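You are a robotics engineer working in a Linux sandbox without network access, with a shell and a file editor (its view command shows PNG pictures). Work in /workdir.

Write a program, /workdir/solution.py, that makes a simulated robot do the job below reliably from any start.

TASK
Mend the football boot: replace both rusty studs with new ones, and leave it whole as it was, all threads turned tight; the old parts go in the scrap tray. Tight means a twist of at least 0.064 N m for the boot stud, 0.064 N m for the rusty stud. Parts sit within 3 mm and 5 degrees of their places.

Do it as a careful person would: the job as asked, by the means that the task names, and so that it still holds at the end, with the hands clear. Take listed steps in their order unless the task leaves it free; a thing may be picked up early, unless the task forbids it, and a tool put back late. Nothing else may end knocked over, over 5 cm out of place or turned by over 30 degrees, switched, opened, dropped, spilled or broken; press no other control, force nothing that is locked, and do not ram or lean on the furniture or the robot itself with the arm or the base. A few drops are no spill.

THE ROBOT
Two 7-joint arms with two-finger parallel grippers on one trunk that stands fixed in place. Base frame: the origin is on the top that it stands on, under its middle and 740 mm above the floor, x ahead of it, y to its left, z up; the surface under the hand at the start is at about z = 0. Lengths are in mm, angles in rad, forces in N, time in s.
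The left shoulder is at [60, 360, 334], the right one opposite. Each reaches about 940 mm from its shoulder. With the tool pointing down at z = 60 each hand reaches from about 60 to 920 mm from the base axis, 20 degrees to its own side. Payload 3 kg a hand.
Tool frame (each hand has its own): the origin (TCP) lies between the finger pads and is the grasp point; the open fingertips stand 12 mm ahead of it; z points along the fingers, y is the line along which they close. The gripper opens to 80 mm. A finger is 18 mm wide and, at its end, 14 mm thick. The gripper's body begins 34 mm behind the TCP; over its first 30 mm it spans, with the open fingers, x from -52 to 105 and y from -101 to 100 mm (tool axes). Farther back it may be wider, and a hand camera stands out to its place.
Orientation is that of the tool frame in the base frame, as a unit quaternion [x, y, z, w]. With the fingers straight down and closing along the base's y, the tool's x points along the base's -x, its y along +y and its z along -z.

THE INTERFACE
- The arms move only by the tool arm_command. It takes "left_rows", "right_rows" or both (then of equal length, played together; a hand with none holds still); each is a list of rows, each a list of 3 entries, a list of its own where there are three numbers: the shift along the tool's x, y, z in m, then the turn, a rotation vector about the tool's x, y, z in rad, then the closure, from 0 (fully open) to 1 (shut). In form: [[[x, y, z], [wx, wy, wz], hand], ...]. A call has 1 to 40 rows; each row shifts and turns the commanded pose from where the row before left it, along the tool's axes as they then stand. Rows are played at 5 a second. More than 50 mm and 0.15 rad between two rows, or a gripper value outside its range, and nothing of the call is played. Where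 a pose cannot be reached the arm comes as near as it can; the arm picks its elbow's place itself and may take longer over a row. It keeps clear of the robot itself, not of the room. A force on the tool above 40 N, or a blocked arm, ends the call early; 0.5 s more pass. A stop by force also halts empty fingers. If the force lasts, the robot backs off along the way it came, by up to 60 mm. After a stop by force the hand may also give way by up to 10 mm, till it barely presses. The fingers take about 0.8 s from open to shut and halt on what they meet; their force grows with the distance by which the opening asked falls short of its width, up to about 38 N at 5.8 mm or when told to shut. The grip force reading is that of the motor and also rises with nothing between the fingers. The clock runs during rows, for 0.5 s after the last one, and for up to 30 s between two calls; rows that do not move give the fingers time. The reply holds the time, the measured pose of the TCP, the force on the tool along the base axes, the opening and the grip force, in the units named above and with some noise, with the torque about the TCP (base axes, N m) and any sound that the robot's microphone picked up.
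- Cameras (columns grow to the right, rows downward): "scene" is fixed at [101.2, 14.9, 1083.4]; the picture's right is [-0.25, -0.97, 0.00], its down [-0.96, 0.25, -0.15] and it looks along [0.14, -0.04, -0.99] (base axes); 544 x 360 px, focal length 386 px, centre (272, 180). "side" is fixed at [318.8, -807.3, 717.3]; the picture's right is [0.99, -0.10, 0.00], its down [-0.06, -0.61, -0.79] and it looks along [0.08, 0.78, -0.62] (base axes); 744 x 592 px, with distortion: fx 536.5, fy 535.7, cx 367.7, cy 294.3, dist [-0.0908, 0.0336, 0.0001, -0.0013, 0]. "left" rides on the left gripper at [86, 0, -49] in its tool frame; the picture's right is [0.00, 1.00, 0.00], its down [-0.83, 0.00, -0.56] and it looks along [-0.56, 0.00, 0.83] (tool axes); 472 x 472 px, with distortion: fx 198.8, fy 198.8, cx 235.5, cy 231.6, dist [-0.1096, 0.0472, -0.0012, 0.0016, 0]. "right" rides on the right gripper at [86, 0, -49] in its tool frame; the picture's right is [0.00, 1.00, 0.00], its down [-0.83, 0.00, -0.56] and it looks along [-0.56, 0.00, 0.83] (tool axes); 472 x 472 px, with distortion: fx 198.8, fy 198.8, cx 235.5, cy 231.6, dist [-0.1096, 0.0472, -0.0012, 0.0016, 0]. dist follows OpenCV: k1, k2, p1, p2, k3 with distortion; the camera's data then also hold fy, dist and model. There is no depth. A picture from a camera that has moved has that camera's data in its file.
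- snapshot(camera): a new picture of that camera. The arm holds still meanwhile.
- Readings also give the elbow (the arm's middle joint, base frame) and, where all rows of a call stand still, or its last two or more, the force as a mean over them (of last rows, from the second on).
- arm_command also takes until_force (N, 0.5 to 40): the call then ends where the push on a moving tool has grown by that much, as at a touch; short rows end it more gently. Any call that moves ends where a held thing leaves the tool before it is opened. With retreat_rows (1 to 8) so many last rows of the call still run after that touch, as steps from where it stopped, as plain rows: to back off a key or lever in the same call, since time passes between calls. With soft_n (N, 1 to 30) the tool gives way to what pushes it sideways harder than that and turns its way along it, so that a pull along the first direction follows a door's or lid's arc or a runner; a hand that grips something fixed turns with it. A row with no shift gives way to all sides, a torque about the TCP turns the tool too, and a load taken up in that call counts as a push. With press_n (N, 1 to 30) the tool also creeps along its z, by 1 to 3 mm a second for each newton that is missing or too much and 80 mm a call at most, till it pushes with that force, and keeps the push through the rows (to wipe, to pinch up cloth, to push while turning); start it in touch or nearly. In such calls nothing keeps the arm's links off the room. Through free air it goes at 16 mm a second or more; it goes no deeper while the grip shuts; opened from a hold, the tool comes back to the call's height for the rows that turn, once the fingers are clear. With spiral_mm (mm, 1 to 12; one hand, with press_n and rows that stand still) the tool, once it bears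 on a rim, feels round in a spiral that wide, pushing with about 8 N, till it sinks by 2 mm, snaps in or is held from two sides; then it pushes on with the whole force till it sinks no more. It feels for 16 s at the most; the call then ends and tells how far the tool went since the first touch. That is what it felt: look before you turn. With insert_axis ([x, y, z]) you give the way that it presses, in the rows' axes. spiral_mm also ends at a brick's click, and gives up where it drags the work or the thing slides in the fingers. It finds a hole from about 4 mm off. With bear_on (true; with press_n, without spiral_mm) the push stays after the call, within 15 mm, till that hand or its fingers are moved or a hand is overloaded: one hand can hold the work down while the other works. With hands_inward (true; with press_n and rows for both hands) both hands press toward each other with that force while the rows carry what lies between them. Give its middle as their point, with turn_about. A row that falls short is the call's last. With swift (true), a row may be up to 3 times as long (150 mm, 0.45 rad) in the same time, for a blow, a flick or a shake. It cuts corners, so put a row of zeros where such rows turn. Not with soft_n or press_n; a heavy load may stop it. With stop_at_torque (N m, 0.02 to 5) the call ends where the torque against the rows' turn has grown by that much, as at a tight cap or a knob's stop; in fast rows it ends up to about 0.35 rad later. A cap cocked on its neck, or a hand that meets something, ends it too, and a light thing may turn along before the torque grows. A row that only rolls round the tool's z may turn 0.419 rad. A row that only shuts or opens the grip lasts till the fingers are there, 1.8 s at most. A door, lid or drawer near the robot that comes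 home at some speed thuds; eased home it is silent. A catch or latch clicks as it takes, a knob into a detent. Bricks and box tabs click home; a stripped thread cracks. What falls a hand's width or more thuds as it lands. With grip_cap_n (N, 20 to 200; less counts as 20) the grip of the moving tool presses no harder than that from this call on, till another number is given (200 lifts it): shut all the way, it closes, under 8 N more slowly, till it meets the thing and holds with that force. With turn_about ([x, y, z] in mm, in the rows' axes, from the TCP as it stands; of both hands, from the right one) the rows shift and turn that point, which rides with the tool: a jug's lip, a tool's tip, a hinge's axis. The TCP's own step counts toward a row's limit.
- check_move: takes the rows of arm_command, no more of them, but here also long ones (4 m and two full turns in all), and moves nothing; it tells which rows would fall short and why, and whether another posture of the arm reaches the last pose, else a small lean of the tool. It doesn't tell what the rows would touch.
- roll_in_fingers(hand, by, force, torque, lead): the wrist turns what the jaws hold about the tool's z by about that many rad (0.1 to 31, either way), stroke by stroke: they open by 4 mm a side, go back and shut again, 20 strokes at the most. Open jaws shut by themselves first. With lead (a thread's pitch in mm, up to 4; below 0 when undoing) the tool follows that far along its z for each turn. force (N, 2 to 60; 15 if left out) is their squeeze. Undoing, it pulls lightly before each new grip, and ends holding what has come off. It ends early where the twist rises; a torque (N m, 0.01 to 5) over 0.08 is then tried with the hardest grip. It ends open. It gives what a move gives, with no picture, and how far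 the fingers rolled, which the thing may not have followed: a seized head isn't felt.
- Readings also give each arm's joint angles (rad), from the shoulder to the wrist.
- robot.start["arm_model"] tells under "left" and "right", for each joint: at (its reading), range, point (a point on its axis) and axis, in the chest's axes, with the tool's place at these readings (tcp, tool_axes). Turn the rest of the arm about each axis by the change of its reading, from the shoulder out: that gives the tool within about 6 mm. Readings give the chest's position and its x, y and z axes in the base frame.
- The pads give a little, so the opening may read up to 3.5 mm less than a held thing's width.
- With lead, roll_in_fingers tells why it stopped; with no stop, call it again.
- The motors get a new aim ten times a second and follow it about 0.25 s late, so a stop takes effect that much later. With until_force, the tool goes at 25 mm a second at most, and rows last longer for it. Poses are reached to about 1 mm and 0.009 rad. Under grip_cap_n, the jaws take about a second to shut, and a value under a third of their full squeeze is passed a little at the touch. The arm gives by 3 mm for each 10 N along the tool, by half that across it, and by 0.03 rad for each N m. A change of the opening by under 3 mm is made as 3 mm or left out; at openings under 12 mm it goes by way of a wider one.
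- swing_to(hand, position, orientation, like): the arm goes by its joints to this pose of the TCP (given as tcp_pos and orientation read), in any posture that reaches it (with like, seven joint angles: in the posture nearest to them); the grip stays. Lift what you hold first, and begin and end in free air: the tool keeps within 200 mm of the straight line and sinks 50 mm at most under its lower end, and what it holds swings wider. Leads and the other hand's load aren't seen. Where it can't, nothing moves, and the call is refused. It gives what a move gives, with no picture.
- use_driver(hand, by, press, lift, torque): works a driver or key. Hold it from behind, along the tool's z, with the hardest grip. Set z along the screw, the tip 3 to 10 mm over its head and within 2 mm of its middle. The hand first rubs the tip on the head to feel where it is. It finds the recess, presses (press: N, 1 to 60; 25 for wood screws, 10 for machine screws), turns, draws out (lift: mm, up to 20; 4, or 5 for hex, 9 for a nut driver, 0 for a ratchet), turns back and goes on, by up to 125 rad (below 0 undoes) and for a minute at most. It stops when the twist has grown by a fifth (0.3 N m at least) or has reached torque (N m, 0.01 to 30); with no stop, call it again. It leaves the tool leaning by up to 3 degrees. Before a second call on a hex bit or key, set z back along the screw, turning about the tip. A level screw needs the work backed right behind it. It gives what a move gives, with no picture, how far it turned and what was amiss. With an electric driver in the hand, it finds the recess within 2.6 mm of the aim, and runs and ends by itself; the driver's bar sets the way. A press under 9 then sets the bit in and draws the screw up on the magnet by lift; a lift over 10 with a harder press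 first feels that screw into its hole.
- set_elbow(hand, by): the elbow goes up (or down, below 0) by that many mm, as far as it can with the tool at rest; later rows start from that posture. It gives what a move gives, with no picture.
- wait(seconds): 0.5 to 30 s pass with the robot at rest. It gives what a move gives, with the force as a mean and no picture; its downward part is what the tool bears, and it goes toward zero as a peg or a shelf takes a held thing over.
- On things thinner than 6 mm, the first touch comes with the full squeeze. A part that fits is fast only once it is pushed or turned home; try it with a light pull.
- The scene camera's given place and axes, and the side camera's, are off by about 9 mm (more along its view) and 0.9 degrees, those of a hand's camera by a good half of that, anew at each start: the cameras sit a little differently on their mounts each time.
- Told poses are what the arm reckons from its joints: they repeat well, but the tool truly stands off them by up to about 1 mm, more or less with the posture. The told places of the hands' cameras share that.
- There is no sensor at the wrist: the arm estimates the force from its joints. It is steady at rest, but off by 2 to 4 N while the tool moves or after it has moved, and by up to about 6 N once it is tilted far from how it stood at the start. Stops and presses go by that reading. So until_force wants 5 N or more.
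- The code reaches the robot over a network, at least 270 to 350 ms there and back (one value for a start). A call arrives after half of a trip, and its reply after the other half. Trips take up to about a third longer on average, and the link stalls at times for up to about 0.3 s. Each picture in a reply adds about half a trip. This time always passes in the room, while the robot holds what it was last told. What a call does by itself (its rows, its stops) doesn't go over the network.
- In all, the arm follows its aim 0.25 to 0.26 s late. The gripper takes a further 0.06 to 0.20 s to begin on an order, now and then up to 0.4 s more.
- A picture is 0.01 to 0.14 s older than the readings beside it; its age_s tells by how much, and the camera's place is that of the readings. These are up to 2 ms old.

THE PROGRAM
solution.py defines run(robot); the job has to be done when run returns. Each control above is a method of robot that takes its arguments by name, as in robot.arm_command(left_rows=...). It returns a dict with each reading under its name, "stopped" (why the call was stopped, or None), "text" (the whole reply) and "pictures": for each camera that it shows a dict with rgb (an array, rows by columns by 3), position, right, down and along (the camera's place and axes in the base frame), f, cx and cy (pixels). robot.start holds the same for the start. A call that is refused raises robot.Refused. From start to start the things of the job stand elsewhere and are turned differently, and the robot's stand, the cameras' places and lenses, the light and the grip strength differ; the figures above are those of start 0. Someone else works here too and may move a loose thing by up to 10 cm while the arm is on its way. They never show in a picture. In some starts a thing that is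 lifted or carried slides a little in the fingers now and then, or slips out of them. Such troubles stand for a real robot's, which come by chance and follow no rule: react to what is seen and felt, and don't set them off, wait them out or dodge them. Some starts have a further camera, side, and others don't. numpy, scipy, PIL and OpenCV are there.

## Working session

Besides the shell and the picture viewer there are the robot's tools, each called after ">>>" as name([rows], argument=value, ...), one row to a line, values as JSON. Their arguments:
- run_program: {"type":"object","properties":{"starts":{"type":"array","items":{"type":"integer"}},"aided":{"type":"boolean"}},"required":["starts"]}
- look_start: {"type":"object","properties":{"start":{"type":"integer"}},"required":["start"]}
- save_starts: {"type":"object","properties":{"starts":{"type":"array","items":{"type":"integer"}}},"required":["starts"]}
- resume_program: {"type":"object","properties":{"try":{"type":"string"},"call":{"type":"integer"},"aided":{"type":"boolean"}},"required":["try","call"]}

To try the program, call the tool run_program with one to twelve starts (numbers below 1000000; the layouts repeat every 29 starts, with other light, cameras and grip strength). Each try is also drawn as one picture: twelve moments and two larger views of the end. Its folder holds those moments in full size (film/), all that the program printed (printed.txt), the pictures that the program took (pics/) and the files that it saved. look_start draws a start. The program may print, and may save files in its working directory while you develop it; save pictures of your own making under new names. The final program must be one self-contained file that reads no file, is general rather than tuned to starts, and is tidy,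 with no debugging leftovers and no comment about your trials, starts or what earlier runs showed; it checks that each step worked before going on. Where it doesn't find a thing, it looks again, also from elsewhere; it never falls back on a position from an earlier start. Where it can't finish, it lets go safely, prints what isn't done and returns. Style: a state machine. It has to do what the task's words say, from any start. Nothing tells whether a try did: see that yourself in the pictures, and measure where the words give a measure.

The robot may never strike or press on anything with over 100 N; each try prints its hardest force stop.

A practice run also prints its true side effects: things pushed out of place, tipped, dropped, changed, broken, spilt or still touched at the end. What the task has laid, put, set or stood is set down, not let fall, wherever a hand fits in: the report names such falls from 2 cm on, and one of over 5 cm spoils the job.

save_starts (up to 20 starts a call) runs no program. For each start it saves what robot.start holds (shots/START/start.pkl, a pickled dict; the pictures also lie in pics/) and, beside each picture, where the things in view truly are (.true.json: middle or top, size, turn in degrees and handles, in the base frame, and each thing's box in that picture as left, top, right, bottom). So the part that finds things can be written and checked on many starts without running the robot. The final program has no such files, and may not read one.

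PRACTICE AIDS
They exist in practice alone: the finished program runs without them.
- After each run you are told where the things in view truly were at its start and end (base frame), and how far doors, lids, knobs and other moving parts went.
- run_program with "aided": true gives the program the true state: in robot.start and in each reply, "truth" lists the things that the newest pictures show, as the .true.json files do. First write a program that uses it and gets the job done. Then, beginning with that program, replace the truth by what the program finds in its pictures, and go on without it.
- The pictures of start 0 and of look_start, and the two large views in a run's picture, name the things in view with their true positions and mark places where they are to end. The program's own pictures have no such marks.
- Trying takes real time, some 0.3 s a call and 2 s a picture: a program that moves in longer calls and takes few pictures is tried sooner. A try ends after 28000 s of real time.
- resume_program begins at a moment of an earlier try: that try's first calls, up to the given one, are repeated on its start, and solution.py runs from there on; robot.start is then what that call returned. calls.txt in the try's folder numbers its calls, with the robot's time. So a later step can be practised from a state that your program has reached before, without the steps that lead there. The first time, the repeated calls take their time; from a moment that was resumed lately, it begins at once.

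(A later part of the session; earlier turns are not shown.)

View /workdir/tmp/m.png

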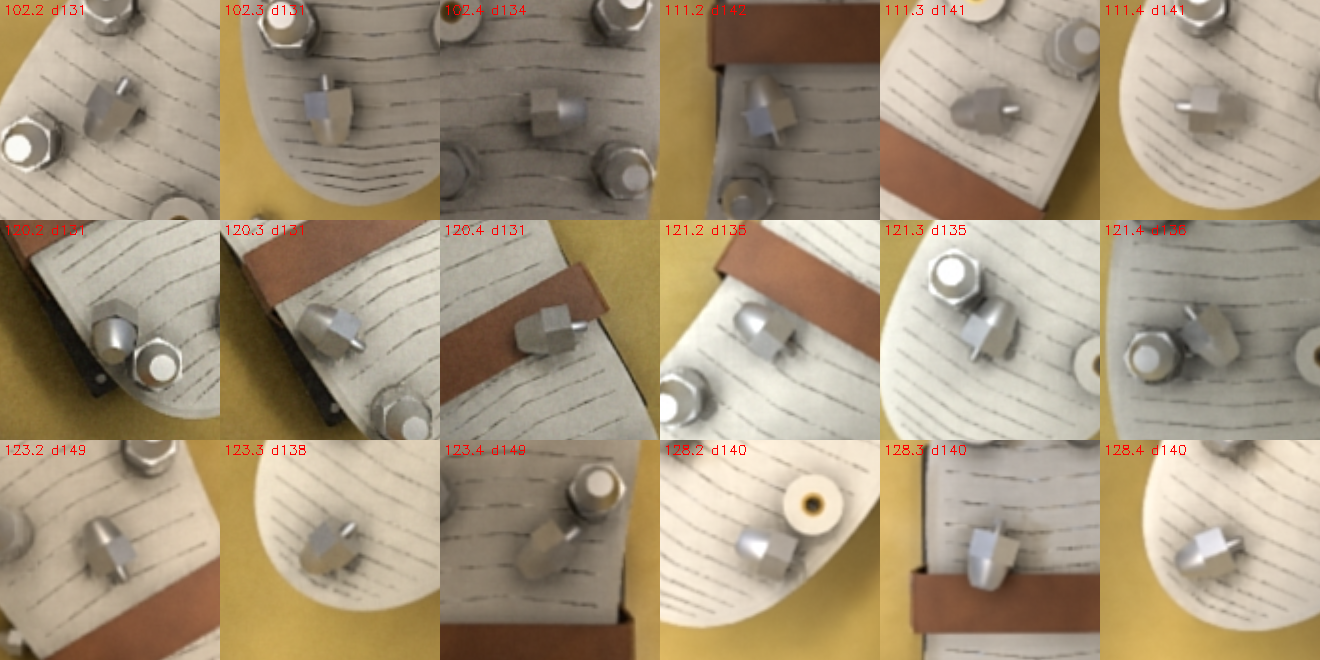

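View /workdir/tmp/m2.png

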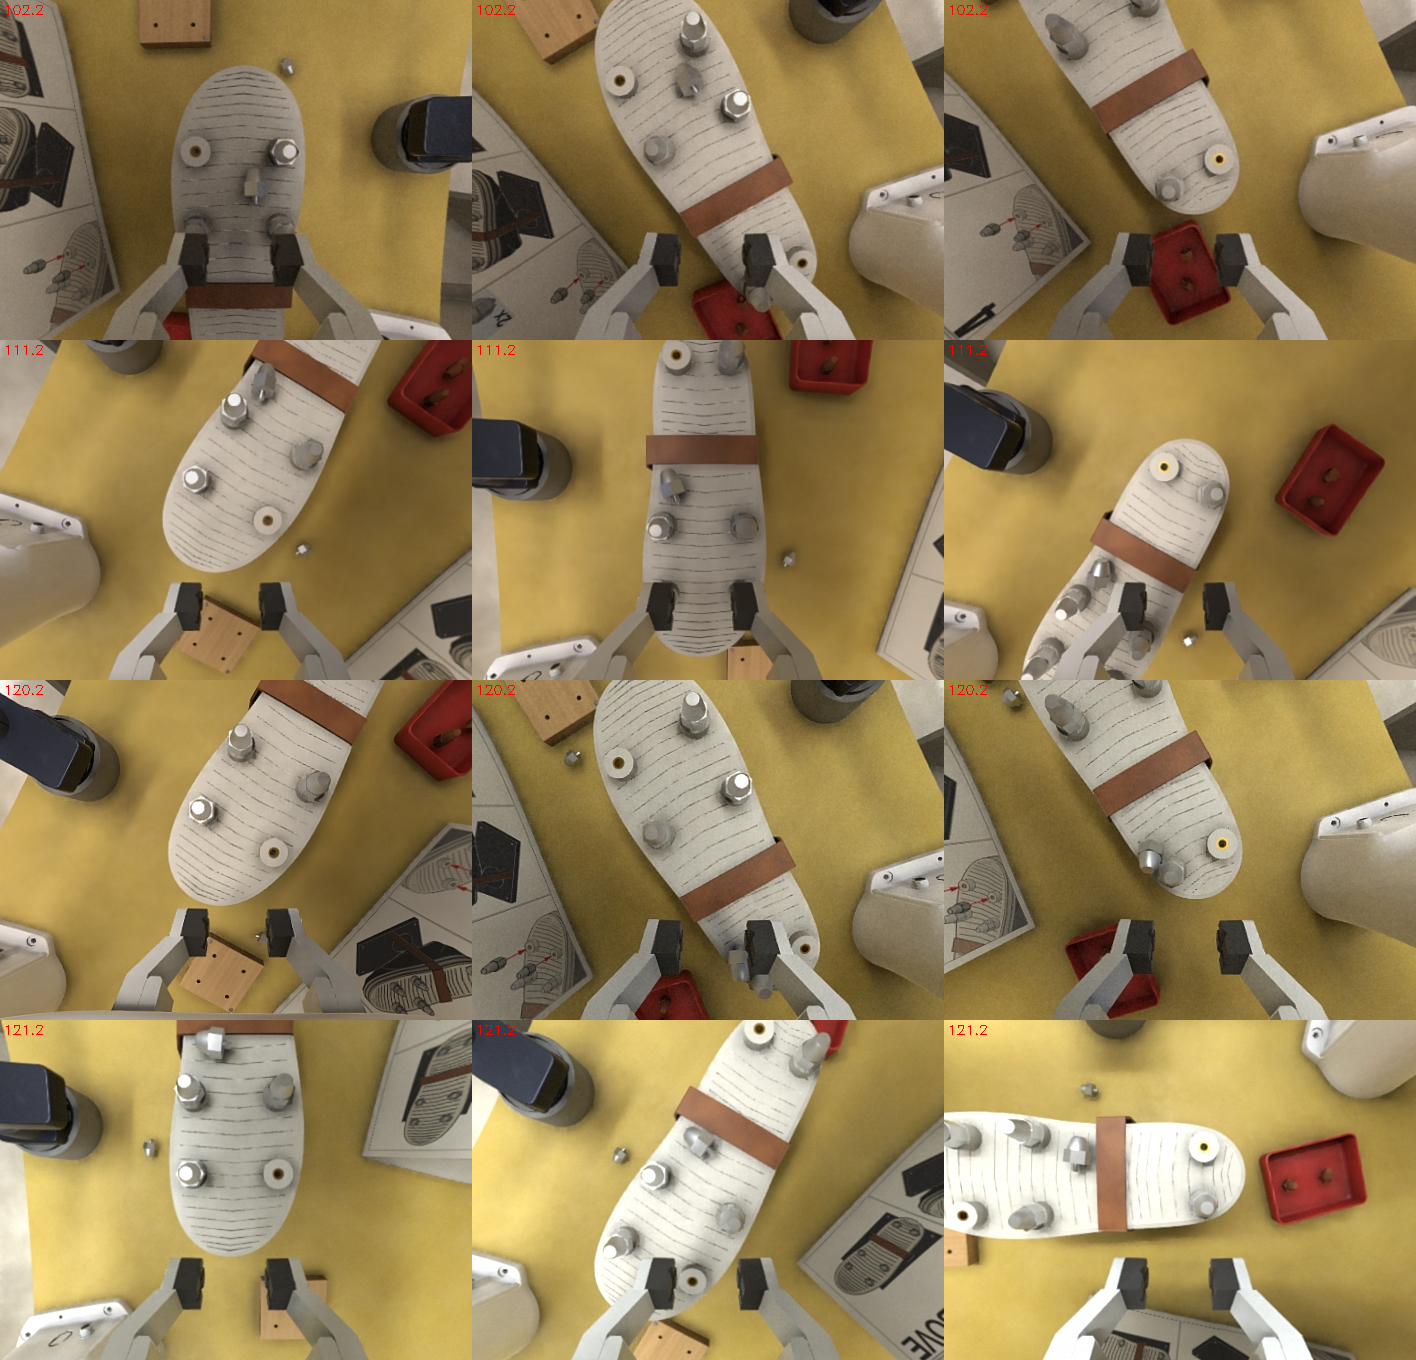

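```bash
cd /workdir; wc -l src/*.py; cat src/i_job.py
```

```text
   65 src/a_head.py
  229 src/b_arm.py
  177 src/c_plan.py
  222 src/d_things.py
  190 src/e_body.py
  122 src/f_view.py
   98 src/g_find.py
  157 src/h_studs.py
  473 src/i_job.py
   19 src/z_run.py
 1752 total


# ---------------------------------------------------------------- the job

MOST_STEPS, MOST_TROUBLES, MOST_SEARCHES = 150, 20, 6
RUSTY_COUNT = 2
GOOD_MATCH = 0.6
PITCH, TIGHT = 0.8, 0.17                    # mm in a turn, N m
FULL_TURNS = 28.0                           # rad that a stud turns at least before it is home
GRIP_HEIGHT, TRAVEL = 14.5, 4.3             # the TCP over the seat of a tight stud; how much higher a loose one stands
OVERLOOKS = [((340, 260, 420), (170, 100, 420), (450, 60, 420)),
             ((280, 440, 420), (130, 190, 400), (320, 10, 440), (520, 330, 440))]
UNEXPLORED = [prism((170, 2000), (-2000, 2000), (0, LEAFLET_Z))] + wall_prisms(-330, 760, -700, 700)


class Job:
    """The state machine. Each state is a method that does a step, checks it and returns the next state."""

    def __init__(self, robot):
        self.robot, self.body, self.mounts = robot, Body(robot), {}
        self.boot = self.tray = self.block = None
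        self.surroundings, self.seats = [], []
        self.loose, self.searches = [], 0                     # the studs seen from close by
        self.spots = {True: [], False: []}                    # where rusty and new ones seem to be, seen from afar
        self.doubted = False                                  # whether the last pick was put off for another look
        self.scrap, self.written_off = [], 0                  # rusty studs in the tray, and not to be found
        self.hand = self.held = None                          # the held stud is given in the tool frame
        self.seat = self.door = None                          # the seat worked on, and the one to hand on from

    # ------------------------------------------------------------ what is where

    def fixed(self, slack=0.0):
        return boot_prisms(self.boot, slack) + self.surroundings

    def prisms(self, *without, slack=0.0):
        if not self.boot:
            return UNEXPLORED
        return self.fixed(slack) + tray_prisms(self.tray) + [
            thing.prism() for thing in self.seats + self.loose if thing not in without]

    def seats_with(self, stud):
        return [seat for seat in self.seats if seat.stud == stud]

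    def astray(self):
        """How many rusty studs are neither on the boot nor in the tray."""
        return max(RUSTY_COUNT - len(self.seats_with("rusty")) - len(self.scrap) - self.written_off, 0)

    def in_tray(self, point):
        return tray_floor(self.tray).distance(point * [1, 1, 0]) < 0

    def floor_at(self, point):
        """The height of what a loose thing at this place lies on."""
        if point[2] > SOLE_Z:
            return SOLE_Z + 1
        low = np.array([point[0], point[1], 1.0])
        bases = [(boot_prisms(self.boot)[-1], PLATE_Z), (tray_floor(self.tray), TRAY_FLOOR_Z)]
        bases += [(block_prisms(self.block)[0], BLOCK_Z)] if self.block else []
        return max([top for base, top in bases if base.distance(low) < 0], default=0.0)

    def look(self, hand):
        picture = self.robot.snapshot(camera=hand)["pictures"][hand]
        view = View(picture, hand, self.body.pose(hand), self.body.width(hand), {h: self.body.q(h) for h in HANDS})
        view.remount(self.mounts.get(hand, np.zeros(4)))
        return view

    def go_near(self, goals, without=(), hands=HANDS, short=0):
        self.body.withdraw()
        return self.body.go_near(self.body.plan(goals, self.prisms(*without), hands), short)

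    def look_at(self, target, distances, hands=HANDS):
        hand, _ = self.go_near(looks_at(target, self.prisms() + ROBOT_FIXED, distances), hands=hands)
        return self.look(hand)

    def look_round(self, places):
        """Pictures from high over the bench, each hand taking its own side."""
        views = []
        for hand, place in product(HANDS, places):
            try:
                self.go_near(overlooks(*place * MIRROR[other_hand(hand)]), hands=[hand])
            except NoWay:
                continue
            views.append(self.look(hand))
        return views

    def look_into_tray(self, hands=HANDS):
        """Finds the tray again, and the rusty studs in it."""
        for distances in ((240, 300, 360), (420, 360), (200, 260)):
            view = self.look_at(self.tray.pos + TRAY_RIM_Z * UP, distances, hands)
            tray, score = find_tray([view])
            if score > 0.35:
                moved, self.tray = norm(tray.pos - self.tray.pos) > 25, tray
                if score > 0.45 and not moved:
                    self.scrap = rust_in(view, tray)
                    return
        raise Trouble("the scrap tray is not to be seen")

    def note_spots(self, views):
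        hiding = [p for p in self.prisms(*self.loose) if p.centre[2] > BLOCK_Z / 2]
        self.spots = {rusty: [spot for spot in stud_spots(views, rusty, hiding, self.floor_at)
                              if not (rusty and self.in_tray(spot))] for rusty in self.spots}

    def move_seat(self, seat, place):
        """Takes a better measure of a seat's place, which tells of its neighbours' and the boot's as well."""
        shift = (place - seat.pos) * [1, 1, 0]
        for other in [other for other in self.seats if norm(other.pos - seat.pos) < 100]:
            other.pos = other.pos + shift
        places, middle = np.array([other.pos for other in self.seats]) * [1, 1, 0], SEATS.mean(0)
        self.boot = Place(places.mean(0), bearing((SEATS[:, 0] - middle[0]) @ places))
        self.boot.pos = self.boot.point(*-middle)

    # ------------------------------------------------------------ the states

    def survey(self):
        """Finds the boot, the tray and all that is in the way."""
        views = []
        for places in OVERLOOKS:
            views += self.look_round(places)
            for hand in HANDS:
                own = [view for view in views if view.hand == hand]
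                if own:
                    self.mounts[hand], _ = find_mount(own[:3])
            for view in views:
                view.remount(self.mounts[view.hand])
            (boot, boot_score), (tray, tray_score) = find_boot(views), find_tray(views)
            places = [boot.point(x, y, SEAT_Z) for x, y in SEATS]
            rust = [rust_on(views, place) for place in places]
            least = sorted(rust)[-RUSTY_COUNT]
            if boot_score > 0.35 and tray_score > 0.35 and least > 0.4:
                break
        else:
            raise Trouble("the boot with its rusty studs and the scrap tray are not to be seen")
        (block, block_score), (leaflet, leaflet_score) = find_block(views), find_leaflet(views)
        self.boot, self.tray, self.block = boot, tray, block if block_score > 0.5 else None
        self.surroundings = (wall_prisms(*find_bench(views)) + (block_prisms(block) if self.block else [])
                             + (leaflet_prisms(leaflet) if leaflet_score > 0.5 else []))
        self.seats = [Seat(place, "rusty" if share >= least else "good") for place, share in zip(places, rust)]
        self.note_spots(views)
        return self.choose

    def choose(self):
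        """Old studs out first, then new ones in. A new stud is stood in the seat that is easiest to get at,
        and handed on from there as long as another seat is empty."""
        missing, standing = self.seats_with("missing"), self.seats_with("standing")
        if self.astray():
            return self.pick
        if self.seats_with("rusty"):
            self.seat = self.seats_with("rusty")[0]
            return self.unscrew
        if standing:
            self.seat = standing[0]
            return self.unscrew if missing and self.seat is self.door else self.tighten
        return self.pick if missing else self.check

    def unscrew(self):
        """Takes the stud out of a seat, with the hand that can best carry it on."""
        seat, body = self.seat, self.body
        rusty = seat.stud == "rusty"
        held = Stud(np.array([0, 0, 12.0]), tool_axes(0), rusty)
        target = (self.seats_with("missing") + [seat])[0]
        goals = tray_poses(held, self.tray, self.scrap) if rusty else top_grasps(target.pos, 20)
        onward = {hand: min([12.0] + [way.cost for way in body.plan(goals, self.prisms(target), [hand])])
                  for hand in HANDS}
        height, was = GRIP_HEIGHT + (0 if rusty else 1.5), seat.pos
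        hand, goal = self.go_near(top_grasps(seat.pos, height), [seat], onward, short=2)
        if rusty and not self.centre_on(hand, seat):
            seat.stud = "missing"
            return self.search
        self.close_in(hand, seat.pos - was)
        for _ in range(6):
            if "come off" in self.turn_stud(hand, seat, by=-25, lead=-PITCH / 2):
                body.grip(hand, 0)
                if body.rise(hand):
                    break
                body.grip(hand, goal.opening)
            body.move_to(hand, seat.pos + (height + 0.5) * UP)
        else:
            raise Trouble("the stud does not come off")
        self.hand, self.held, seat.stud = hand, held, "missing"
        body.back_out(hand)
        return self.discard if rusty else self.insert

    def centre_on(self, hand, seat):
        """Measures a seat's place by its rusty stud; tells whether that is there. A hand camera judges best
        across the fingers, so it looks from two sides."""
        pos, rot = self.body.pose(hand)
        middle, views = seat.pos + MIDDLE * UP, []
        for roll in (-0.8, 0.8):
            self.body.glide(hand, [(pos, rot @ turn(2, roll))], BRISK)
            views.append(self.look(hand))
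        self.body.glide(hand, [(pos, rot)], BRISK)
        fits = [Patch(view, middle, "brown").fit(upright, middle, (0, 0.5)) for view in views]
        if min(match for _, match in fits) < GOOD_MATCH:
            if rust_on(views, seat.pos) > 0.3:
                raise Trouble("the rusty stud is not to be made out")
            return False
        across = np.array([unit(np.cross(stud.middle - view.pos, UP)) for (stud, _), view in zip(fits, views)])
        offsets = [line @ (stud.pos - seat.pos) for line, (stud, _) in zip(across, fits)]
        self.move_seat(seat, seat.pos + np.append(np.linalg.solve(across[:, :2], offsets), 0))
        return True

    def close_in(self, hand, shift, within=2.5):
        """Goes the last steps of an approach, which put the open fingers round a stud."""
        if not self.body.feel_along(hand, self.body.amend(hand, shift), GENTLE, 8, within):
            raise Trouble("the fingers do not get round the stud")

    def turn_stud(self, hand, seat, **options):
        """Rolls the stud in a seat. In a long roll the hand settles on the seat's axis."""
        stopped = self.body.roll(hand, **options) or ""
        rolled = self.body.readings["fingers rolled"]
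        if self.body.width(hand) < EMPTY:
            seat.stud = "rusty" if seat.stud == "rusty" else "missing"
            raise Trouble("there is no stud between the fingers")
        seat.turned += rolled
        if abs(rolled) > 10 and not stopped:
            seat.felt.append(self.body.pose(hand)[0])
            self.move_seat(seat, np.mean(seat.felt, 0))
        return stopped

    def discard(self):
        """Sets the rusty stud down in the tray."""
        hand, body = self.hand, self.body
        for _ in range(4):
            try:
                _, goal = self.go_near(tray_poses(self.held, self.tray, self.scrap), hands=[hand], short=4)
            except NoWay:
                return self.set_down
            tray, score = find_tray([self.look(hand)])
            unmoved = norm(tray.pos - self.tray.pos) < 18 and abs(np.sin(tray.yaw - self.tray.yaw)) < 0.3
            if score > 0.3 and unmoved and self.lower(hand, goal, 14):
                self.scrap.append(body.pose(hand)[0] * [1, 1, 0])
                self.let_go(goal.opening)
                return self.choose
            self.look_into_tray([hand])
        raise Trouble("the rusty stud cannot be set down in the tray")

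    def lower(self, hand, goal, within):
        """Lowers what the hand holds till it touches; tells whether that is where it should be."""
        body = self.body
        if body.feel_along(hand, body.ahead(hand, body.way_back[hand][:0:-1]), GENTLE, 8):
            body.feel_along(hand, [(goal.pos - 8 * UP, goal.rot)], TOUCHING, 6)
        return norm(body.pose(hand)[0] - goal.pos) < within

    def let_go(self, opening):
        self.body.grip(self.hand, opening)
        self.held = None
        self.body.back_out(self.hand)

    def search(self):
        """Looks for loose studs again, each time from elsewhere."""
        self.loose = []
        if self.astray():
            self.look_into_tray()
        views = self.look_round(OVERLOOKS[self.searches % 2])
        self.searches += 1
        for x, y in ((-100, 0), (-90, 90), (70, 90), (70, -90), (-90, -90)) if self.searches > 1 else ():
            try:
                views.append(self.look_at(self.boot.point(x, y), (260, 320)))
            except NoWay:
                continue
        tray, score = find_tray(views)
        if score > 0.35 and norm(tray.pos - self.tray.pos) > 15:
            self.tray = tray
        self.note_spots(views)
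        return self.choose

    def inspect(self, spot, rusty):
        """Looks at a place from close by and notes the loose studs round it."""
        view = self.look_at(spot, (140, 180, 230, 290))
        near = [speck for speck in specks(view, rusty, self.floor_at) if norm(speck - spot) < 130]
        self.loose = [stud for stud in self.loose if norm(stud.middle - spot) > 18]
        for point in [spot] + near:
            if all(norm(point - stud.middle) > 15 for stud in self.loose) and in_sight(view, point, self.fixed(), 0):
                stud, match = fit_loose(view, point, self.floor_at(point))
                if match > GOOD_MATCH and not (stud.rusty and self.in_tray(point)):
                    self.loose.append(stud)
        for spots in self.spots.values():
            spots[:] = [other for other in spots if all(norm(other - stud.middle) > 18 for stud in self.loose)]

    def wanted_studs(self):
        rusty = self.astray() > 0
        needed = self.astray() or len(self.seats_with("missing"))
        while self.spots[rusty] and sum(stud.rusty == rusty for stud in self.loose) < needed:
            try:
                self.inspect(self.spots[rusty].pop(0), rusty)
            except NoWay:
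                continue
        return [stud for stud in self.loose if stud.rusty == rusty]

    def grasps(self, studs):
        """Approaches to loose studs: to fit one at once or, where that is not easy, to fetch it.
        If there is no other way, the hand feels its way down close along the boot."""
        self.body.withdraw()
        found = []
        for stud in studs:
            if not stud.rusty and abs(stud.axis[2]) < 0.5:
                found += self.body.plan(noted(fitting_grasps(stud), (stud, True)), self.prisms(stud))
        for slack in (0.0, 4.0, 5.5) if all(approach.cost > 3.5 for approach in found) else ():
            for stud in studs:
                prisms = self.prisms(stud, slack=slack)
                goals = [goal for hand in HANDS for goal in fetching_grasps(stud, Room(hand, prisms, PARKED[0]))]
                found += self.body.plan(noted(goals, (stud, False)), prisms, dict.fromkeys(HANDS, 2.0))
            if found:
                break
        return sorted(found, key=lambda approach: approach.cost)

    def pick(self):
        """Takes up a loose stud."""
        body, studs = self.body, self.wanted_studs()
        try:
            hand, goal = body.go_near(self.grasps(studs), short=2)
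        except NoWay:
            return self.search if self.searches < MOST_SEARCHES else self.give_up
        stud, fitting = goal.note
        view, shift = self.look(hand), np.zeros(3)
        if in_sight(view, stud.middle, self.fixed(), 0):
            again, match = fit_loose(view, stud.middle, self.floor_at(stud.middle))
            if match > 0.5 and norm(again.middle - stud.middle) < 6:
                shift = goal.rot[:, 1] * (goal.rot[:, 1] @ (again.middle - stud.middle))
            elif not self.doubted:
                self.doubted = True
                self.inspect(stud.middle, stud.rusty)
                return self.choose
        self.doubted = False
        self.loose.remove(stud)
        self.spots[stud.rusty].insert(0, stud.middle)
        self.close_in(hand, shift, 2.5 if fitting else 6.5)
        width = body.grip(hand, 0)
        self.hand, self.held = hand, stud.seen_from(*body.pose(hand))
        self.held.pos[1] = -MIDDLE * self.held.axis[1]
        body.back_out(hand)
        self.spots[stud.rusty].pop(0)
        self.searches = 0
        if fitting and width < CORNERS + 0.5:
            return self.insert
        return self.discard if stud.rusty else self.set_down

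    def give_up(self):
        """Goes on without a rusty stud that is not to be had. Without a new one the work ends."""
        if not self.astray():
            return None
        self.written_off, self.searches = self.written_off + self.astray(), 0
        return self.choose

    def set_down(self):
        """Lays the held stud on an open part of the bench, where it is easy to take up again."""
        hand, prisms = self.hand, self.prisms()
        spots = grid(np.arange(200, 561, 40), np.arange(-560, 561, 40), (0,))
        high = np.min([p.distance(spots + 60 * UP) for p in prisms + ROBOT_FIXED if p.centre[2] > 20], 0)
        low = np.min([p.distance(spots) for p in prisms], 0)
        merit = np.minimum(high, 190) + np.minimum(low, 100) - norm(spots - [330, 0, 0]) / 10
        goals = []
        for _ in range(4):
            spot = spots[merit.argmax()]
            merit[norm(spots - spot) < 120] = -np.inf
            middle = spot + FLATS / 2 * UP
            grasps = [goal for yaw in YAWS[::2] for goal in noted(fitting_grasps(lying(middle, yaw)), yaw)]
            holds = [hold for h in HANDS for hold in footholds(Room(h, prisms, PARKED[0]), grasps, PARKED[0], 12)]
            for yaw, tilt in product(YAWS, (-28, -FITTING_TILT, 0, 15, 30, 42)):
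                rot = tool_axes(yaw, tilt)
                ease = [min([4.0] + [least for least, _, goal, _ in holds
                                     if np.cos(goal.note - bearing(rot @ self.held.axis) - off) > 0.95])
                        for off in (-0.5, 0, 0.5)]
                lowest = max(-(self.held.points() @ rot[2]).min(), finger_depth(rot))
                cost = np.mean(ease) + 5 * abs(rot[2] @ self.held.axis) + abs(tilt) / 100
                goals.append(Goal(spot + (lowest + FLOOR_GAP) * UP, rot, cost, 36.0))
        _, goal = self.go_near(goals, hands=[hand], short=2)
        if not self.lower(hand, goal, 22):
            raise Trouble("something is in the way of setting the stud down")
        self.spots[self.held.rusty].insert(0, goal.pos * [1, 1, 0] + FLATS / 2 * UP)
        self.let_go(goal.opening)
        return self.choose

    def insert(self):
        """Stands the held stud in an empty seat. One that has slid far in the fingers needs a new aim."""
        hand, held = self.hand, self.held
        from_above = held.axis[2] < -0.7
        seats = [seat for seat in self.seats_with("missing") if not (from_above and seat is self.seat)] or [self.seat]
        for _ in range(3):
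            goals = [goal for seat in seats for goal in noted(standing_poses(held, seat.pos), seat)]
            _, goal = self.go_near(goals, hands=[hand], short=2)
            slide, clearness = (0 * UP, 0) if from_above else slide_in_fingers(self.look(hand), held)
            if clearness > 0.25 and norm(slide) > 4.5:
                held.pos = held.pos + 0.9 * slide
                continue
            seat = goal.note
            seat.stud, seat.turned, self.door = "standing", 0.0, None if from_above else seat
            if self.lower(hand, goal, 6) and self.feel_in(hand, goal):
                self.let_go(goal.opening)
                return self.choose
            seat.stud = "missing"
        raise Trouble("the stud does not go into its seat")

    def feel_in(self, hand, goal):
        """Feels for the hole with the stud's thread; tells whether it has sunk in, or holds against a light pull.
        One that sinks far has gone over the seat's edge."""
        body = self.body
        touched = body.pose(hand)[0]
        felt = body.play(hand, [STILL] * 3, press_n=6, spiral_mm=5, insert_axis=(-UP @ goal.rot).tolist()) or ""
        here = body.pose(hand)[0]
        body.amend(hand, (here - goal.pos) * [1, 1, 0])
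        return "sank" in felt and here[2] > touched[2] - 4 or not body.move_to(hand, here + 8 * UP, TOUCHING, 6)

    def tighten(self):
        """Screws a standing stud home, till two rolls in a row end at the torque.
        One that jams on the way, or turns without end, is taken out again."""
        seat, body = self.seat, self.body

        def height():
            return GRIP_HEIGHT + max(TRAVEL - seat.turned * PITCH / (2 * np.pi), 0)

        hand, goal = self.go_near(top_grasps(seat.pos, height()), [seat], short=2)
        self.close_in(hand, np.zeros(3))
        firm = 0
        while firm < 2 and seat.turned < 3 * FULL_TURNS:
            before = seat.turned
            stopped = self.turn_stud(hand, seat, by=25, lead=PITCH, torque=TIGHT)
            firm = firm + 1 if "torque" in stopped else 0
            if not firm and seat.turned - before < 1:
                raise Trouble(f"the stud cannot be turned: {stopped}")
            body.grip(hand, goal.opening)
            body.move_to(hand, seat.pos + height() * UP)
        body.back_out(hand)
        if firm < 2 or seat.turned < FULL_TURNS:
            return self.unscrew
        seat.stud = "good"
        return self.choose

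    def check(self):
        """A last look: both rusty studs have to lie in the tray."""
        self.look_into_tray()
        return self.choose if self.astray() else None

    def recover(self):
        """After a trouble: gets the hands clear, and puts down what one of them still holds."""
        body = self.body
        if self.held and body.opening[self.hand] > 0:
            self.held = None
        for hand in HANDS:
            if 0 < body.opening[hand] < 24:
                body.grip(hand, 26)
        body.withdraw()
        if self.held:
            return self.discard if self.held.rusty else self.set_down
        return self.choose if self.seats else self.survey

    def leave(self):
        """Puts down what is still held, and takes both arms away."""
        body = self.body
        if self.held and body.opening[self.hand] == 0:
            try:
                self.set_down()
            except Trouble:
                pos, rot = body.pose(self.hand)
                body.way_back[self.hand] = [(pos * [1, 1, 0], rot), (pos + 20 * UP, rot)]
                body.feel_along(self.hand, body.way_back[self.hand][:1], force=6)
                self.let_go(30)
        body.withdraw()
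        for hand in HANDS:
            body.park(hand, self.prisms(), rests(hand, self.prisms())[0])

    def undone(self):
        if not self.seats:
            return ["the boot was not found, so no stud is replaced"]
        lacks = {"rusty": "a rusty stud is still on the boot", "missing": "a seat of the boot has no stud",
                 "standing": "a new stud is not tight"}
        lost = ["a rusty stud is not in the scrap tray"] * (self.astray() + self.written_off)
        return [lacks[seat.stud] for seat in self.seats if seat.stud != "good"] + lost


def noted(goals, note):
    for goal in goals:
        goal.note = note
    return goals
```

```bash
cd /workdir; cat src/h_studs.py src/d_things.py
```

```text
# ---------------------------------------------------------------- finding studs

def rings(corners, *radii_and_heights):
    angles = (np.arange(corners) + 0.5) * 2 * np.pi / corners
    return np.array([radius * heading(a) + z * UP for radius, z in radii_and_heights for a in angles])


# Points whose hulls are a stud's hexagon, cone and thread, as they look.
STUD_PARTS = [rings(6, (9.2, 0), (9.2, 9)), rings(12, (7.4, 9), (6.3, 14.5), (4, HEAD)),
              rings(8, (THREAD_RADIUS, -THREAD), (THREAD_RADIUS, 0))]


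def lying(middle, angle):
    rot = np.column_stack([heading(angle + np.pi / 2), UP, heading(angle)])
    return Stud(middle - rot[:, 2] * MIDDLE, rot)


def on_tip(middle, angle):
    return Stud(middle + UP * MIDDLE, tool_axes(angle))


def upright(middle, angle):
    return Stud(middle - UP * MIDDLE, turn(2, angle))


def in_sight(view, point, prisms, margin):
    """Whether the line of sight to a point passes all prisms and both arms."""
    sight = view.pos - point
    ray = point + np.arange(14, norm(sight) - 60, 8)[:, None] * unit(sight)
    arms = [norm(ray[:, None] - link_balls(hand, view.q[hand])) - LINK_BALLS[:, 4] for hand in HANDS]
    return (view.sample(view.unhidden(), view.project(point[None]))[0] > 0.9
            and all(gap.min(initial=np.inf) > margin for gap in arms + [p.distance(ray) for p in prisms + ROBOT_FIXED]))


def rust_on(views, seat):
    """How much rust the pictures show over a seat, from 0 to 1."""
    points = seat + rings(6, (3, 6), (3, 12))
    seen = [view.sample(view.unhidden(), view.project(points)) for view in views]
    like = [view.sample(view.likeness("brown"), view.project(points)) for view in views]
    return np.sum(np.multiply(seen, like)) / (np.sum(seen) + 1e-6)


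def rust_in(view, tray):
    """The places of the rusty studs in the tray. A speck of twice a stud's size counts for two."""
    xs, ys = (np.arange(4 - side / 2, side / 2 - 4) for side in TRAY_SIZE)
    points = (tray.pos + grid(xs, ys, (TRAY_FLOOR_Z + 10,)) @ tray.axes.T).reshape(len(xs), len(ys), 3)
    rust = view.sample(view.likeness("brown") * view.unhidden(), view.project(points)) > 0.5
    pieces, count = ndimage.label(ndimage.binary_opening(rust, iterations=3))
    pieces = [points[pieces == number + 1] * [1, 1, 0] for number in range(count)]
    return [piece.mean(0) for piece in pieces for least in (90, 360) if len(piece) > least]


def specks(view, rusty, floor_at):
    """The middles of the specks of rust or of steel in a picture that are as large as a stud."""
    points = map_points(FLATS / 2)
    image = view.sample(view.likeness("brown" if rusty else "steel"), view.project(points))
    pieces, _ = ndimage.label(ndimage.binary_opening(image > 0.5, np.ones((3, 3))))
    for number, box in enumerate(ndimage.find_objects(pieces), 1):
        piece = points[box][pieces[box] == number]
        if max(pieces[box].shape) * MAP_CELL < 55 and 130 < len(piece) * MAP_CELL ** 2 < 1000:
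            middle = piece.mean(0)
            yield middle + (view.pos - middle) * floor_at(middle) / (view.pos - middle)[2]


def stud_spots(views, rusty, prisms, floor_at):
    """Where loose studs seem to be; those on which the pictures agree best come first."""
    def shows(view, point):
        return norm(view.pos - point) < 650 and in_sight(view, point, prisms, 2)

    found = [(view, middle) for view in views for middle in specks(view, rusty, floor_at) if shows(view, middle)]
    found.sort(key=lambda pair: norm(pair[0].pos - pair[1]))
    spots = []
    for _, middle in found:
        if all(norm(middle - spot) > 18 for _, spot in spots):
            agreeing = sum(norm(other - middle) < 18 for _, other in found)
            spots.append((agreeing / (0.5 + sum(shows(view, middle) for view in views)), middle))
    return [spot for _, spot in sorted(spots, key=lambda pair: -pair[0])]


class Patch:
    """A picture's part round a point, as if looked at straight, and how far it stands out from the ground there."""
    SIZE, CELL = 200, 0.25

    def __init__(self, view, middle, colour=None):
        sight = unit(middle - view.pos)
        right = unit(np.cross(view.axes[:, 1], sight))
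        self.eye, self.axes = view.pos, np.column_stack([right, np.cross(sight, right), sight])
        self.focal = norm(middle - view.pos) / self.CELL
        cells = np.moveaxis(np.indices((self.SIZE, self.SIZE))[::-1], 0, -1) - self.SIZE / 2
        pixels = view.project(middle + self.CELL * cells @ self.axes[:, :2].T)
        self.colour, self.seen = view.sample(view.colour, pixels), view.sample(view.unhidden(), pixels) > 0.9
        if colour:
            self.odd = view.sample(view.likeness(colour), pixels)
        else:
            apart = self.colour - (np.median(self.colour[self.seen], 0) if self.seen.any() else 0)
            apart = np.maximum(norm(apart[..., :2]) / 0.24, apart[..., 2] / 0.5)
            self.odd = np.minimum(np.clip(apart - 0.5, 0, 1), 1 - view.sample(view.likeness("bench"), pixels) ** 2)

    def outline(self, stud):
        mask = np.zeros(self.odd.shape, np.uint8)
        for part in STUD_PARTS:
            seen = (stud.pos + part @ stud.rot.T - self.eye) @ self.axes
            pixels = seen[:, :2] / seen[:, 2:] * self.focal + self.SIZE / 2
            cv2.fillConvexPoly(mask, cv2.convexHull((pixels * 8).astype(np.int32)), 1, shift=3)
        return mask

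    def match(self, stud):
        """From 0 to 1: how well the stud's outline parts what stands out from what does not."""
        inside = self.outline(stud)
        rim = cv2.dilate(inside, np.ones((25, 25), np.uint8)) - inside
        return cv2.mean(self.odd, inside * self.seen)[0] - cv2.mean(self.odd, rim * self.seen)[0]

    def fit(self, stance, middle, angles):
        """The stud of this stance that matches best, moved on the level from the given middle, and its match."""
        def placed(x):
            return stance(middle + [x[0], x[1], 0], x[2] / 10)

        def climb(start, tolerance):
            simplex = np.vstack([start, start + 12 * tolerance * np.eye(3)])
            return optimize.minimize(lambda x: -self.match(placed(x)), start, method="Nelder-Mead",
                                     options=dict(initial_simplex=simplex, xatol=tolerance, fatol=1))

        rough = min((climb(np.array([0, 0, 10 * angle]), 0.3) for angle in angles), key=lambda result: result.fun)
        best = climb(rough.x, 0.06)
        stud = placed(best.x)
        stud.rusty = bool(cv2.mean(self.colour, self.outline(stud))[0] > 0.12)
        return stud, -best.fun


def fit_loose(view, middle, floor):
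    """The loose stud near a point, and how well it matches the picture."""
    patch = Patch(view, middle)
    return max(patch.fit(lying, np.array([*middle[:2], floor + FLATS / 2]), YAWS[::3]),
               patch.fit(on_tip, np.array([*middle[:2], floor + HEAD - MIDDLE]), (0, 0.5)), key=lambda fit: fit[1])


def slide_in_fingers(view, held):
    """How far a stud that is held from the side has slid, in the tool frame, and how clearly the picture tells.
    Its cone is darker than its even, flat tip and than the rim of its hexagon."""
    pos, rot = view.pose
    ways = np.array([unit(np.cross(held.axis, [0, 1, 0])), [0, 1, 0]])
    slides = grid(np.arange(-12, 12.1, 0.25), np.arange(-2, 2.1, 0.5)) @ ways

    def light(radius, height, half_deg):
        """Along an arc round the stud, on the side toward the camera."""
        angles = np.radians(np.arange(-half_deg, half_deg + 1, 15))
        arc = held.pos + height * held.axis - radius * np.column_stack([np.cos(angles), np.sin(angles)]) @ ways
        return view.sample(view.light, view.project(pos + (slides[:, None] + arc) @ rot.T))

    tip = light(3.2, HEAD, 120)
    contrasts = (tip - light(5.2, 17.5, 120), tip.mean(1, keepdims=True) - light(6.6, 13, 90),
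                 light(8.2, 8.7, 75) - light(6.9, 11.5, 75))
    scores = np.mean([np.tanh(3 * contrast).mean(1) for contrast in contrasts], 0)
    scores -= 2 * np.hstack([light(1.5, HEAD, 180), tip]).std(1)
    return slides[scores.argmax()], scores.max()
# ---------------------------------------------------------------- the things of the job

# A stud's frame: the origin is in the middle of the face that bears on the boot, z points to its tip,
# and x to a corner of its hexagon.
THREAD, HEAD = 6.0, 19.0
MIDDLE = (HEAD - THREAD) / 2
FLATS, CORNERS, THREAD_RADIUS = 16.0, 18.5, 2.5

# The boot's frame: the origin is on the bench under its middle, x points to the heel.
SOLE_Z, SEAT_Z, PLATE_Z = 136.0, 143.2, 12.0
SEATS = np.array([(-74, -30), (-74, 30), (-18, -30), (-18, 31), (108, -20), (108, 20)], float)
BLOCK_SIZE, BLOCK_Z = 95.0, 16.0
TRAY_SIZE, TRAY_FLOOR_Z, TRAY_RIM_Z = (124.0, 94.0), 4.0, 28.0
LEAFLET_WIDTH, LEAFLET_DEPTH, LEAFLET_Z = 420.0, 193.0, 265.0


@dataclass
class Place:
    """Where a thing stands on the bench, and how it is turned."""
    pos: np.ndarray
    yaw: float

    @property
    def axes(self):
        return turn(2, self.yaw)

    def point(self, x, y, z=0.0):
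        return self.pos + self.axes @ np.array([x, y, z], float)

    def prism(self, xs, ys, zs, radius=0.0):
        return prism(xs, ys, zs, radius, self.pos, self.axes)


@dataclass(eq=False)
class Stud:
    pos: np.ndarray
    rot: np.ndarray
    rusty: bool = False

    @property
    def axis(self):
        return self.rot[:, 2]

    @property
    def middle(self):
        return self.pos + self.axis * MIDDLE

    def points(self):
        return self.pos + np.vstack(STUD_PARTS) @ self.rot.T

    def seen_from(self, pos, rot):
        return Stud((self.pos - pos) @ rot, rot.T @ self.rot, self.rusty)

    def prism(self):
        return prism((-9.3, 9.3), (-9.3, 9.3), (-THREAD, HEAD), 9.3, self.pos, self.rot)


@dataclass(eq=False)
class Seat:
    """A threaded hole of the sole. Its stud is "good", "rusty", "standing" loose in it, or "missing"."""
    pos: np.ndarray
    stud: str
    turned: float = 0.0
    felt: list = field(default_factory=list)       # where the fingers have found its axis

    def prism(self):
        return post(self.pos, CORNERS / 2, SEAT_Z + {"missing": 0, "standing": THREAD + HEAD}.get(self.stud, HEAD + 1))


def boot_prisms(boot, slack=0.0):
    """Sole, toe cap, instep and heel, which are drawn generously and lose the slack all round;
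    then the strap, and the stand's post and plate."""
    parts = [(-138, 25, 42, 104, SOLE_Z + 1), (-120, 35, 50, 104, SOLE_Z + 1), (-125, 25, 45, 86, 105),
             (-80, 25, 40, 70, 87), (-30, 139, 40, 42, SOLE_Z + 1)]
    return [boot.prism((front + slack, back - slack), (slack - half, half - slack), zs, half - slack)
            for front, back, half, *zs in parts] + [
        boot.prism((26, 54), (-48, 48), (0, SOLE_Z + 3)), boot.prism((50, 115), (-25, 25), (0, 60), 20),
        boot.prism((-56, 136), (-57, 57), (0, PLATE_Z))]


def block_prisms(block):
    half = BLOCK_SIZE / 2
    return [block.prism((-half, half), (-half, half), (0, BLOCK_Z))]


def tray_floor(tray):
    a, b = np.array(TRAY_SIZE) / 2
    return tray.prism((-a, a), (-b, b), (-TRAY_FLOOR_Z, TRAY_FLOOR_Z))


def tray_prisms(tray):
    a, b = np.array(TRAY_SIZE) / 2 + 4
    return [tray.prism(xs, ys, (0, TRAY_RIM_Z)) for s in (-1, 1) for xs, ys in (
        (sorted((s * a, s * (a - 9))), (-b, b)), ((-a, a), sorted((s * b, s * (b - 9)))))]


def leaflet_prisms(leaflet):
    """The leaflet's place is the middle of its lower edge; it leans back along x."""
    half = LEAFLET_WIDTH / 2 + 15
    slope = leaflet.axes @ turn(1, -np.arctan2(LEAFLET_Z, LEAFLET_DEPTH))
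    return [prism((-5, np.hypot(LEAFLET_Z, LEAFLET_DEPTH) + 5), (-half, half), (-200, 12), 0, leaflet.pos, slope)]


def wall_prisms(back, front, right, left):
    """The arms stay over the bench, since a wall may stand at any of its edges but the one behind the robot."""
    wide, high = (-2000, 2000), (0, 2000)
    return [prism((front, 2000), wide, high), prism((-2000, min(back, -330)), wide, high),
            prism(wide, (left, 2000), high), prism(wide, (-2000, right), high)]


# ---------------------------------------------------------------- grasps and views

CAMERA_AT = np.array([86.0, 0.0, -49.0])
TIP_AHEAD, FINGER_HALF, FLOOR_GAP = 12.0, 9.0, 1.3
FULL_OPENING, FITTING_TILT = 80.0, 12.0
YAWS = np.radians(np.arange(0, 360, 15))


def ways_out(rot):
    """Upward directions in which a thing slides out from between the fingers."""
    level = unit(np.cross(rot[:, 1], UP))
    return tuple(np.cos(a) * UP + np.sin(a) * level for a in np.radians((0, 30, -30, 60, -60)))


def finger_depth(rot):
    """How far under the TCP the fingers reach."""
    return TIP_AHEAD * -rot[2, 2] + FINGER_HALF * abs(rot[2, 0])


def low_grasp(point, rot, along):
    """The TCP's place at which the pads take a point at their given x, the fingers reaching just under it."""
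    height = finger_depth(rot) - (FLATS / 2 - FLOOR_GAP)
    return point - along * rot[:, 0] + (height + along * rot[2, 0]) / rot[2, 2] * rot[:, 2]


def fitting_grasps(stud):
    """The grasp of a lying stud by its hexagon that leaves the thread free and has the camera over its tip."""
    rot = tool_axes(bearing(stud.axis), -FITTING_TILT)
    return [Goal(low_grasp(stud.pos, rot, 0.8 - FINGER_HALF), rot, ways_out=ways_out(rot))]


def fetching_grasps(stud, room):
    """Any grasps by which a loose stud can be taken elsewhere. Across its hexagon is best; where room is
    short the hand stands off to a side, and a finger sweeps the stud to the middle."""
    def grasp(yaw, tilt, aside, along):
        rot = tool_axes(yaw, tilt)
        endwise = abs(rot[:, 1] @ stud.axis)
        pos = low_grasp(stud.pos + 5.5 * stud.axis, rot, along - np.clip(FINGER_HALF * rot[2, 0], -4.2, 4.2))
        cost = (1.5 * endwise + 3 * endwise * np.sqrt(max(1 - endwise ** 2, 0))
                + abs(tilt) / 40 + abs(aside) / 12 + abs(along) / 4)
        opening = min(28 + 8 * endwise + 1.8 * abs(aside), FULL_OPENING)
        return Goal(pos + aside * rot[:, 1], rot, cost, opening, ways_out(rot))

    def room_to_leave(goals):
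        pos, rot, opening, ways = (np.array([getattr(goal, name) for goal in goals])
                                   for name in ("pos", "rot", "opening", "ways_out"))
        return np.max([room.tool_room(pos + 2 * STEP * way, rot, opening) for way in ways.swapaxes(0, 1)], 0)

    random = np.random.default_rng(0)
    low, high = (-np.pi, -48, -27, -2), (np.pi, 60, 27, 2)
    samples, found = random.uniform(low, high, (1500, 4)), []
    samples[::2, 2] = 0
    for count in range(6):
        goals = np.array([grasp(*sample) for sample in samples])
        gaps = room.goal_room(goals)
        best = np.argsort(-gaps)[:max(200, (gaps > 0).sum())]
        gaps = np.minimum(gaps[best], room_to_leave(goals[best]))
        found += list(goals[best[gaps > 0]])
        if len(found) > 250:
            break
        best = samples[best[np.argsort(-gaps)[:150 // (count + 1)]]]
        spread = np.array([0.1, 4, 4, 0.7]) * 0.8 ** count
        samples = (random.choice(best, 750) + random.normal(0, spread, (750, 4))).clip(low, high)
    return found


def top_grasps(seat, height):
    """Grasps of the stud in a seat from above, with room to turn it."""
    return [Goal(seat + height * UP, tool_axes(yaw), opening=26.0, sweep=1.1) for yaw in YAWS]


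def standing_poses(held, seat):
    """Poses that stand a stud, given in the tool frame, on its thread over a seat."""
    goals = []
    for yaw in YAWS:
        rot = Rotation.align_vectors([UP], [held.axis])[0].as_matrix()
        rot = turn(2, yaw) @ rot
        goals.append(Goal(seat + THREAD * UP - rot @ held.pos, rot, opening=27.0, standoff=36.0))
    return goals


def tray_poses(held, tray, taken):
    """Poses that set a stud, held from above, down in the tray, away from those that lie there."""
    goals = []
    for x, y, yaw, tilt in product((-28, 0, 28), (-12, 0, 12), YAWS[::2], (0, 20, -20)):
        rot, spot = tool_axes(yaw, tilt), tray.point(x, y, TRAY_FLOOR_Z)
        lowest = max(-(held.points() @ rot[2]).min(), TIP_AHEAD + 3)
        crowded = sum(np.clip(50 - norm(spot - other), 0, None) / 8 for other in taken) + (x == 0)
        goals.append(Goal(spot + lowest * UP, rot, abs(tilt) / 20 + abs(y) / 30 + crowded, 26.0))
    return goals


def overlooks(x, y, z):
    """Poses with the hand camera at this place, looking straight down."""
    rots = [(tool_axes(yaw, 34), abs(yaw - np.pi) / 2) for yaw in YAWS[6:19:2]]
    return [Goal(np.array([x, y, z]) - rot @ CAMERA_AT, rot, cost, FULL_OPENING, standoff=0) for rot, cost in rots]


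def looks_at(target, prisms, distances):
    """Poses from which the hand camera has a clear view of the target, a little beyond the fingers."""
    goals = []
    slants = (0, 15, 30, 45, -15, -45)
    for (rank, distance), yaw, slant, tilt in product(enumerate(distances), YAWS[::2], slants, (30, 10, -5)):
        sight = turn(2, yaw) @ turn(1, np.radians(slant)) @ UP
        ray = target + np.arange(25, distance, 12)[:, None] * sight
        if all(p.distance(ray).min() > 8 for p in prisms):
            rot = tool_axes(yaw, tilt - slant)
            cost = 0.7 * rank + abs(slant) / 25 + (30 - tilt) / 50
            goals.append(Goal(target + distance * sight - rot @ CAMERA_AT, rot, cost, standoff=0))
    return goals
```

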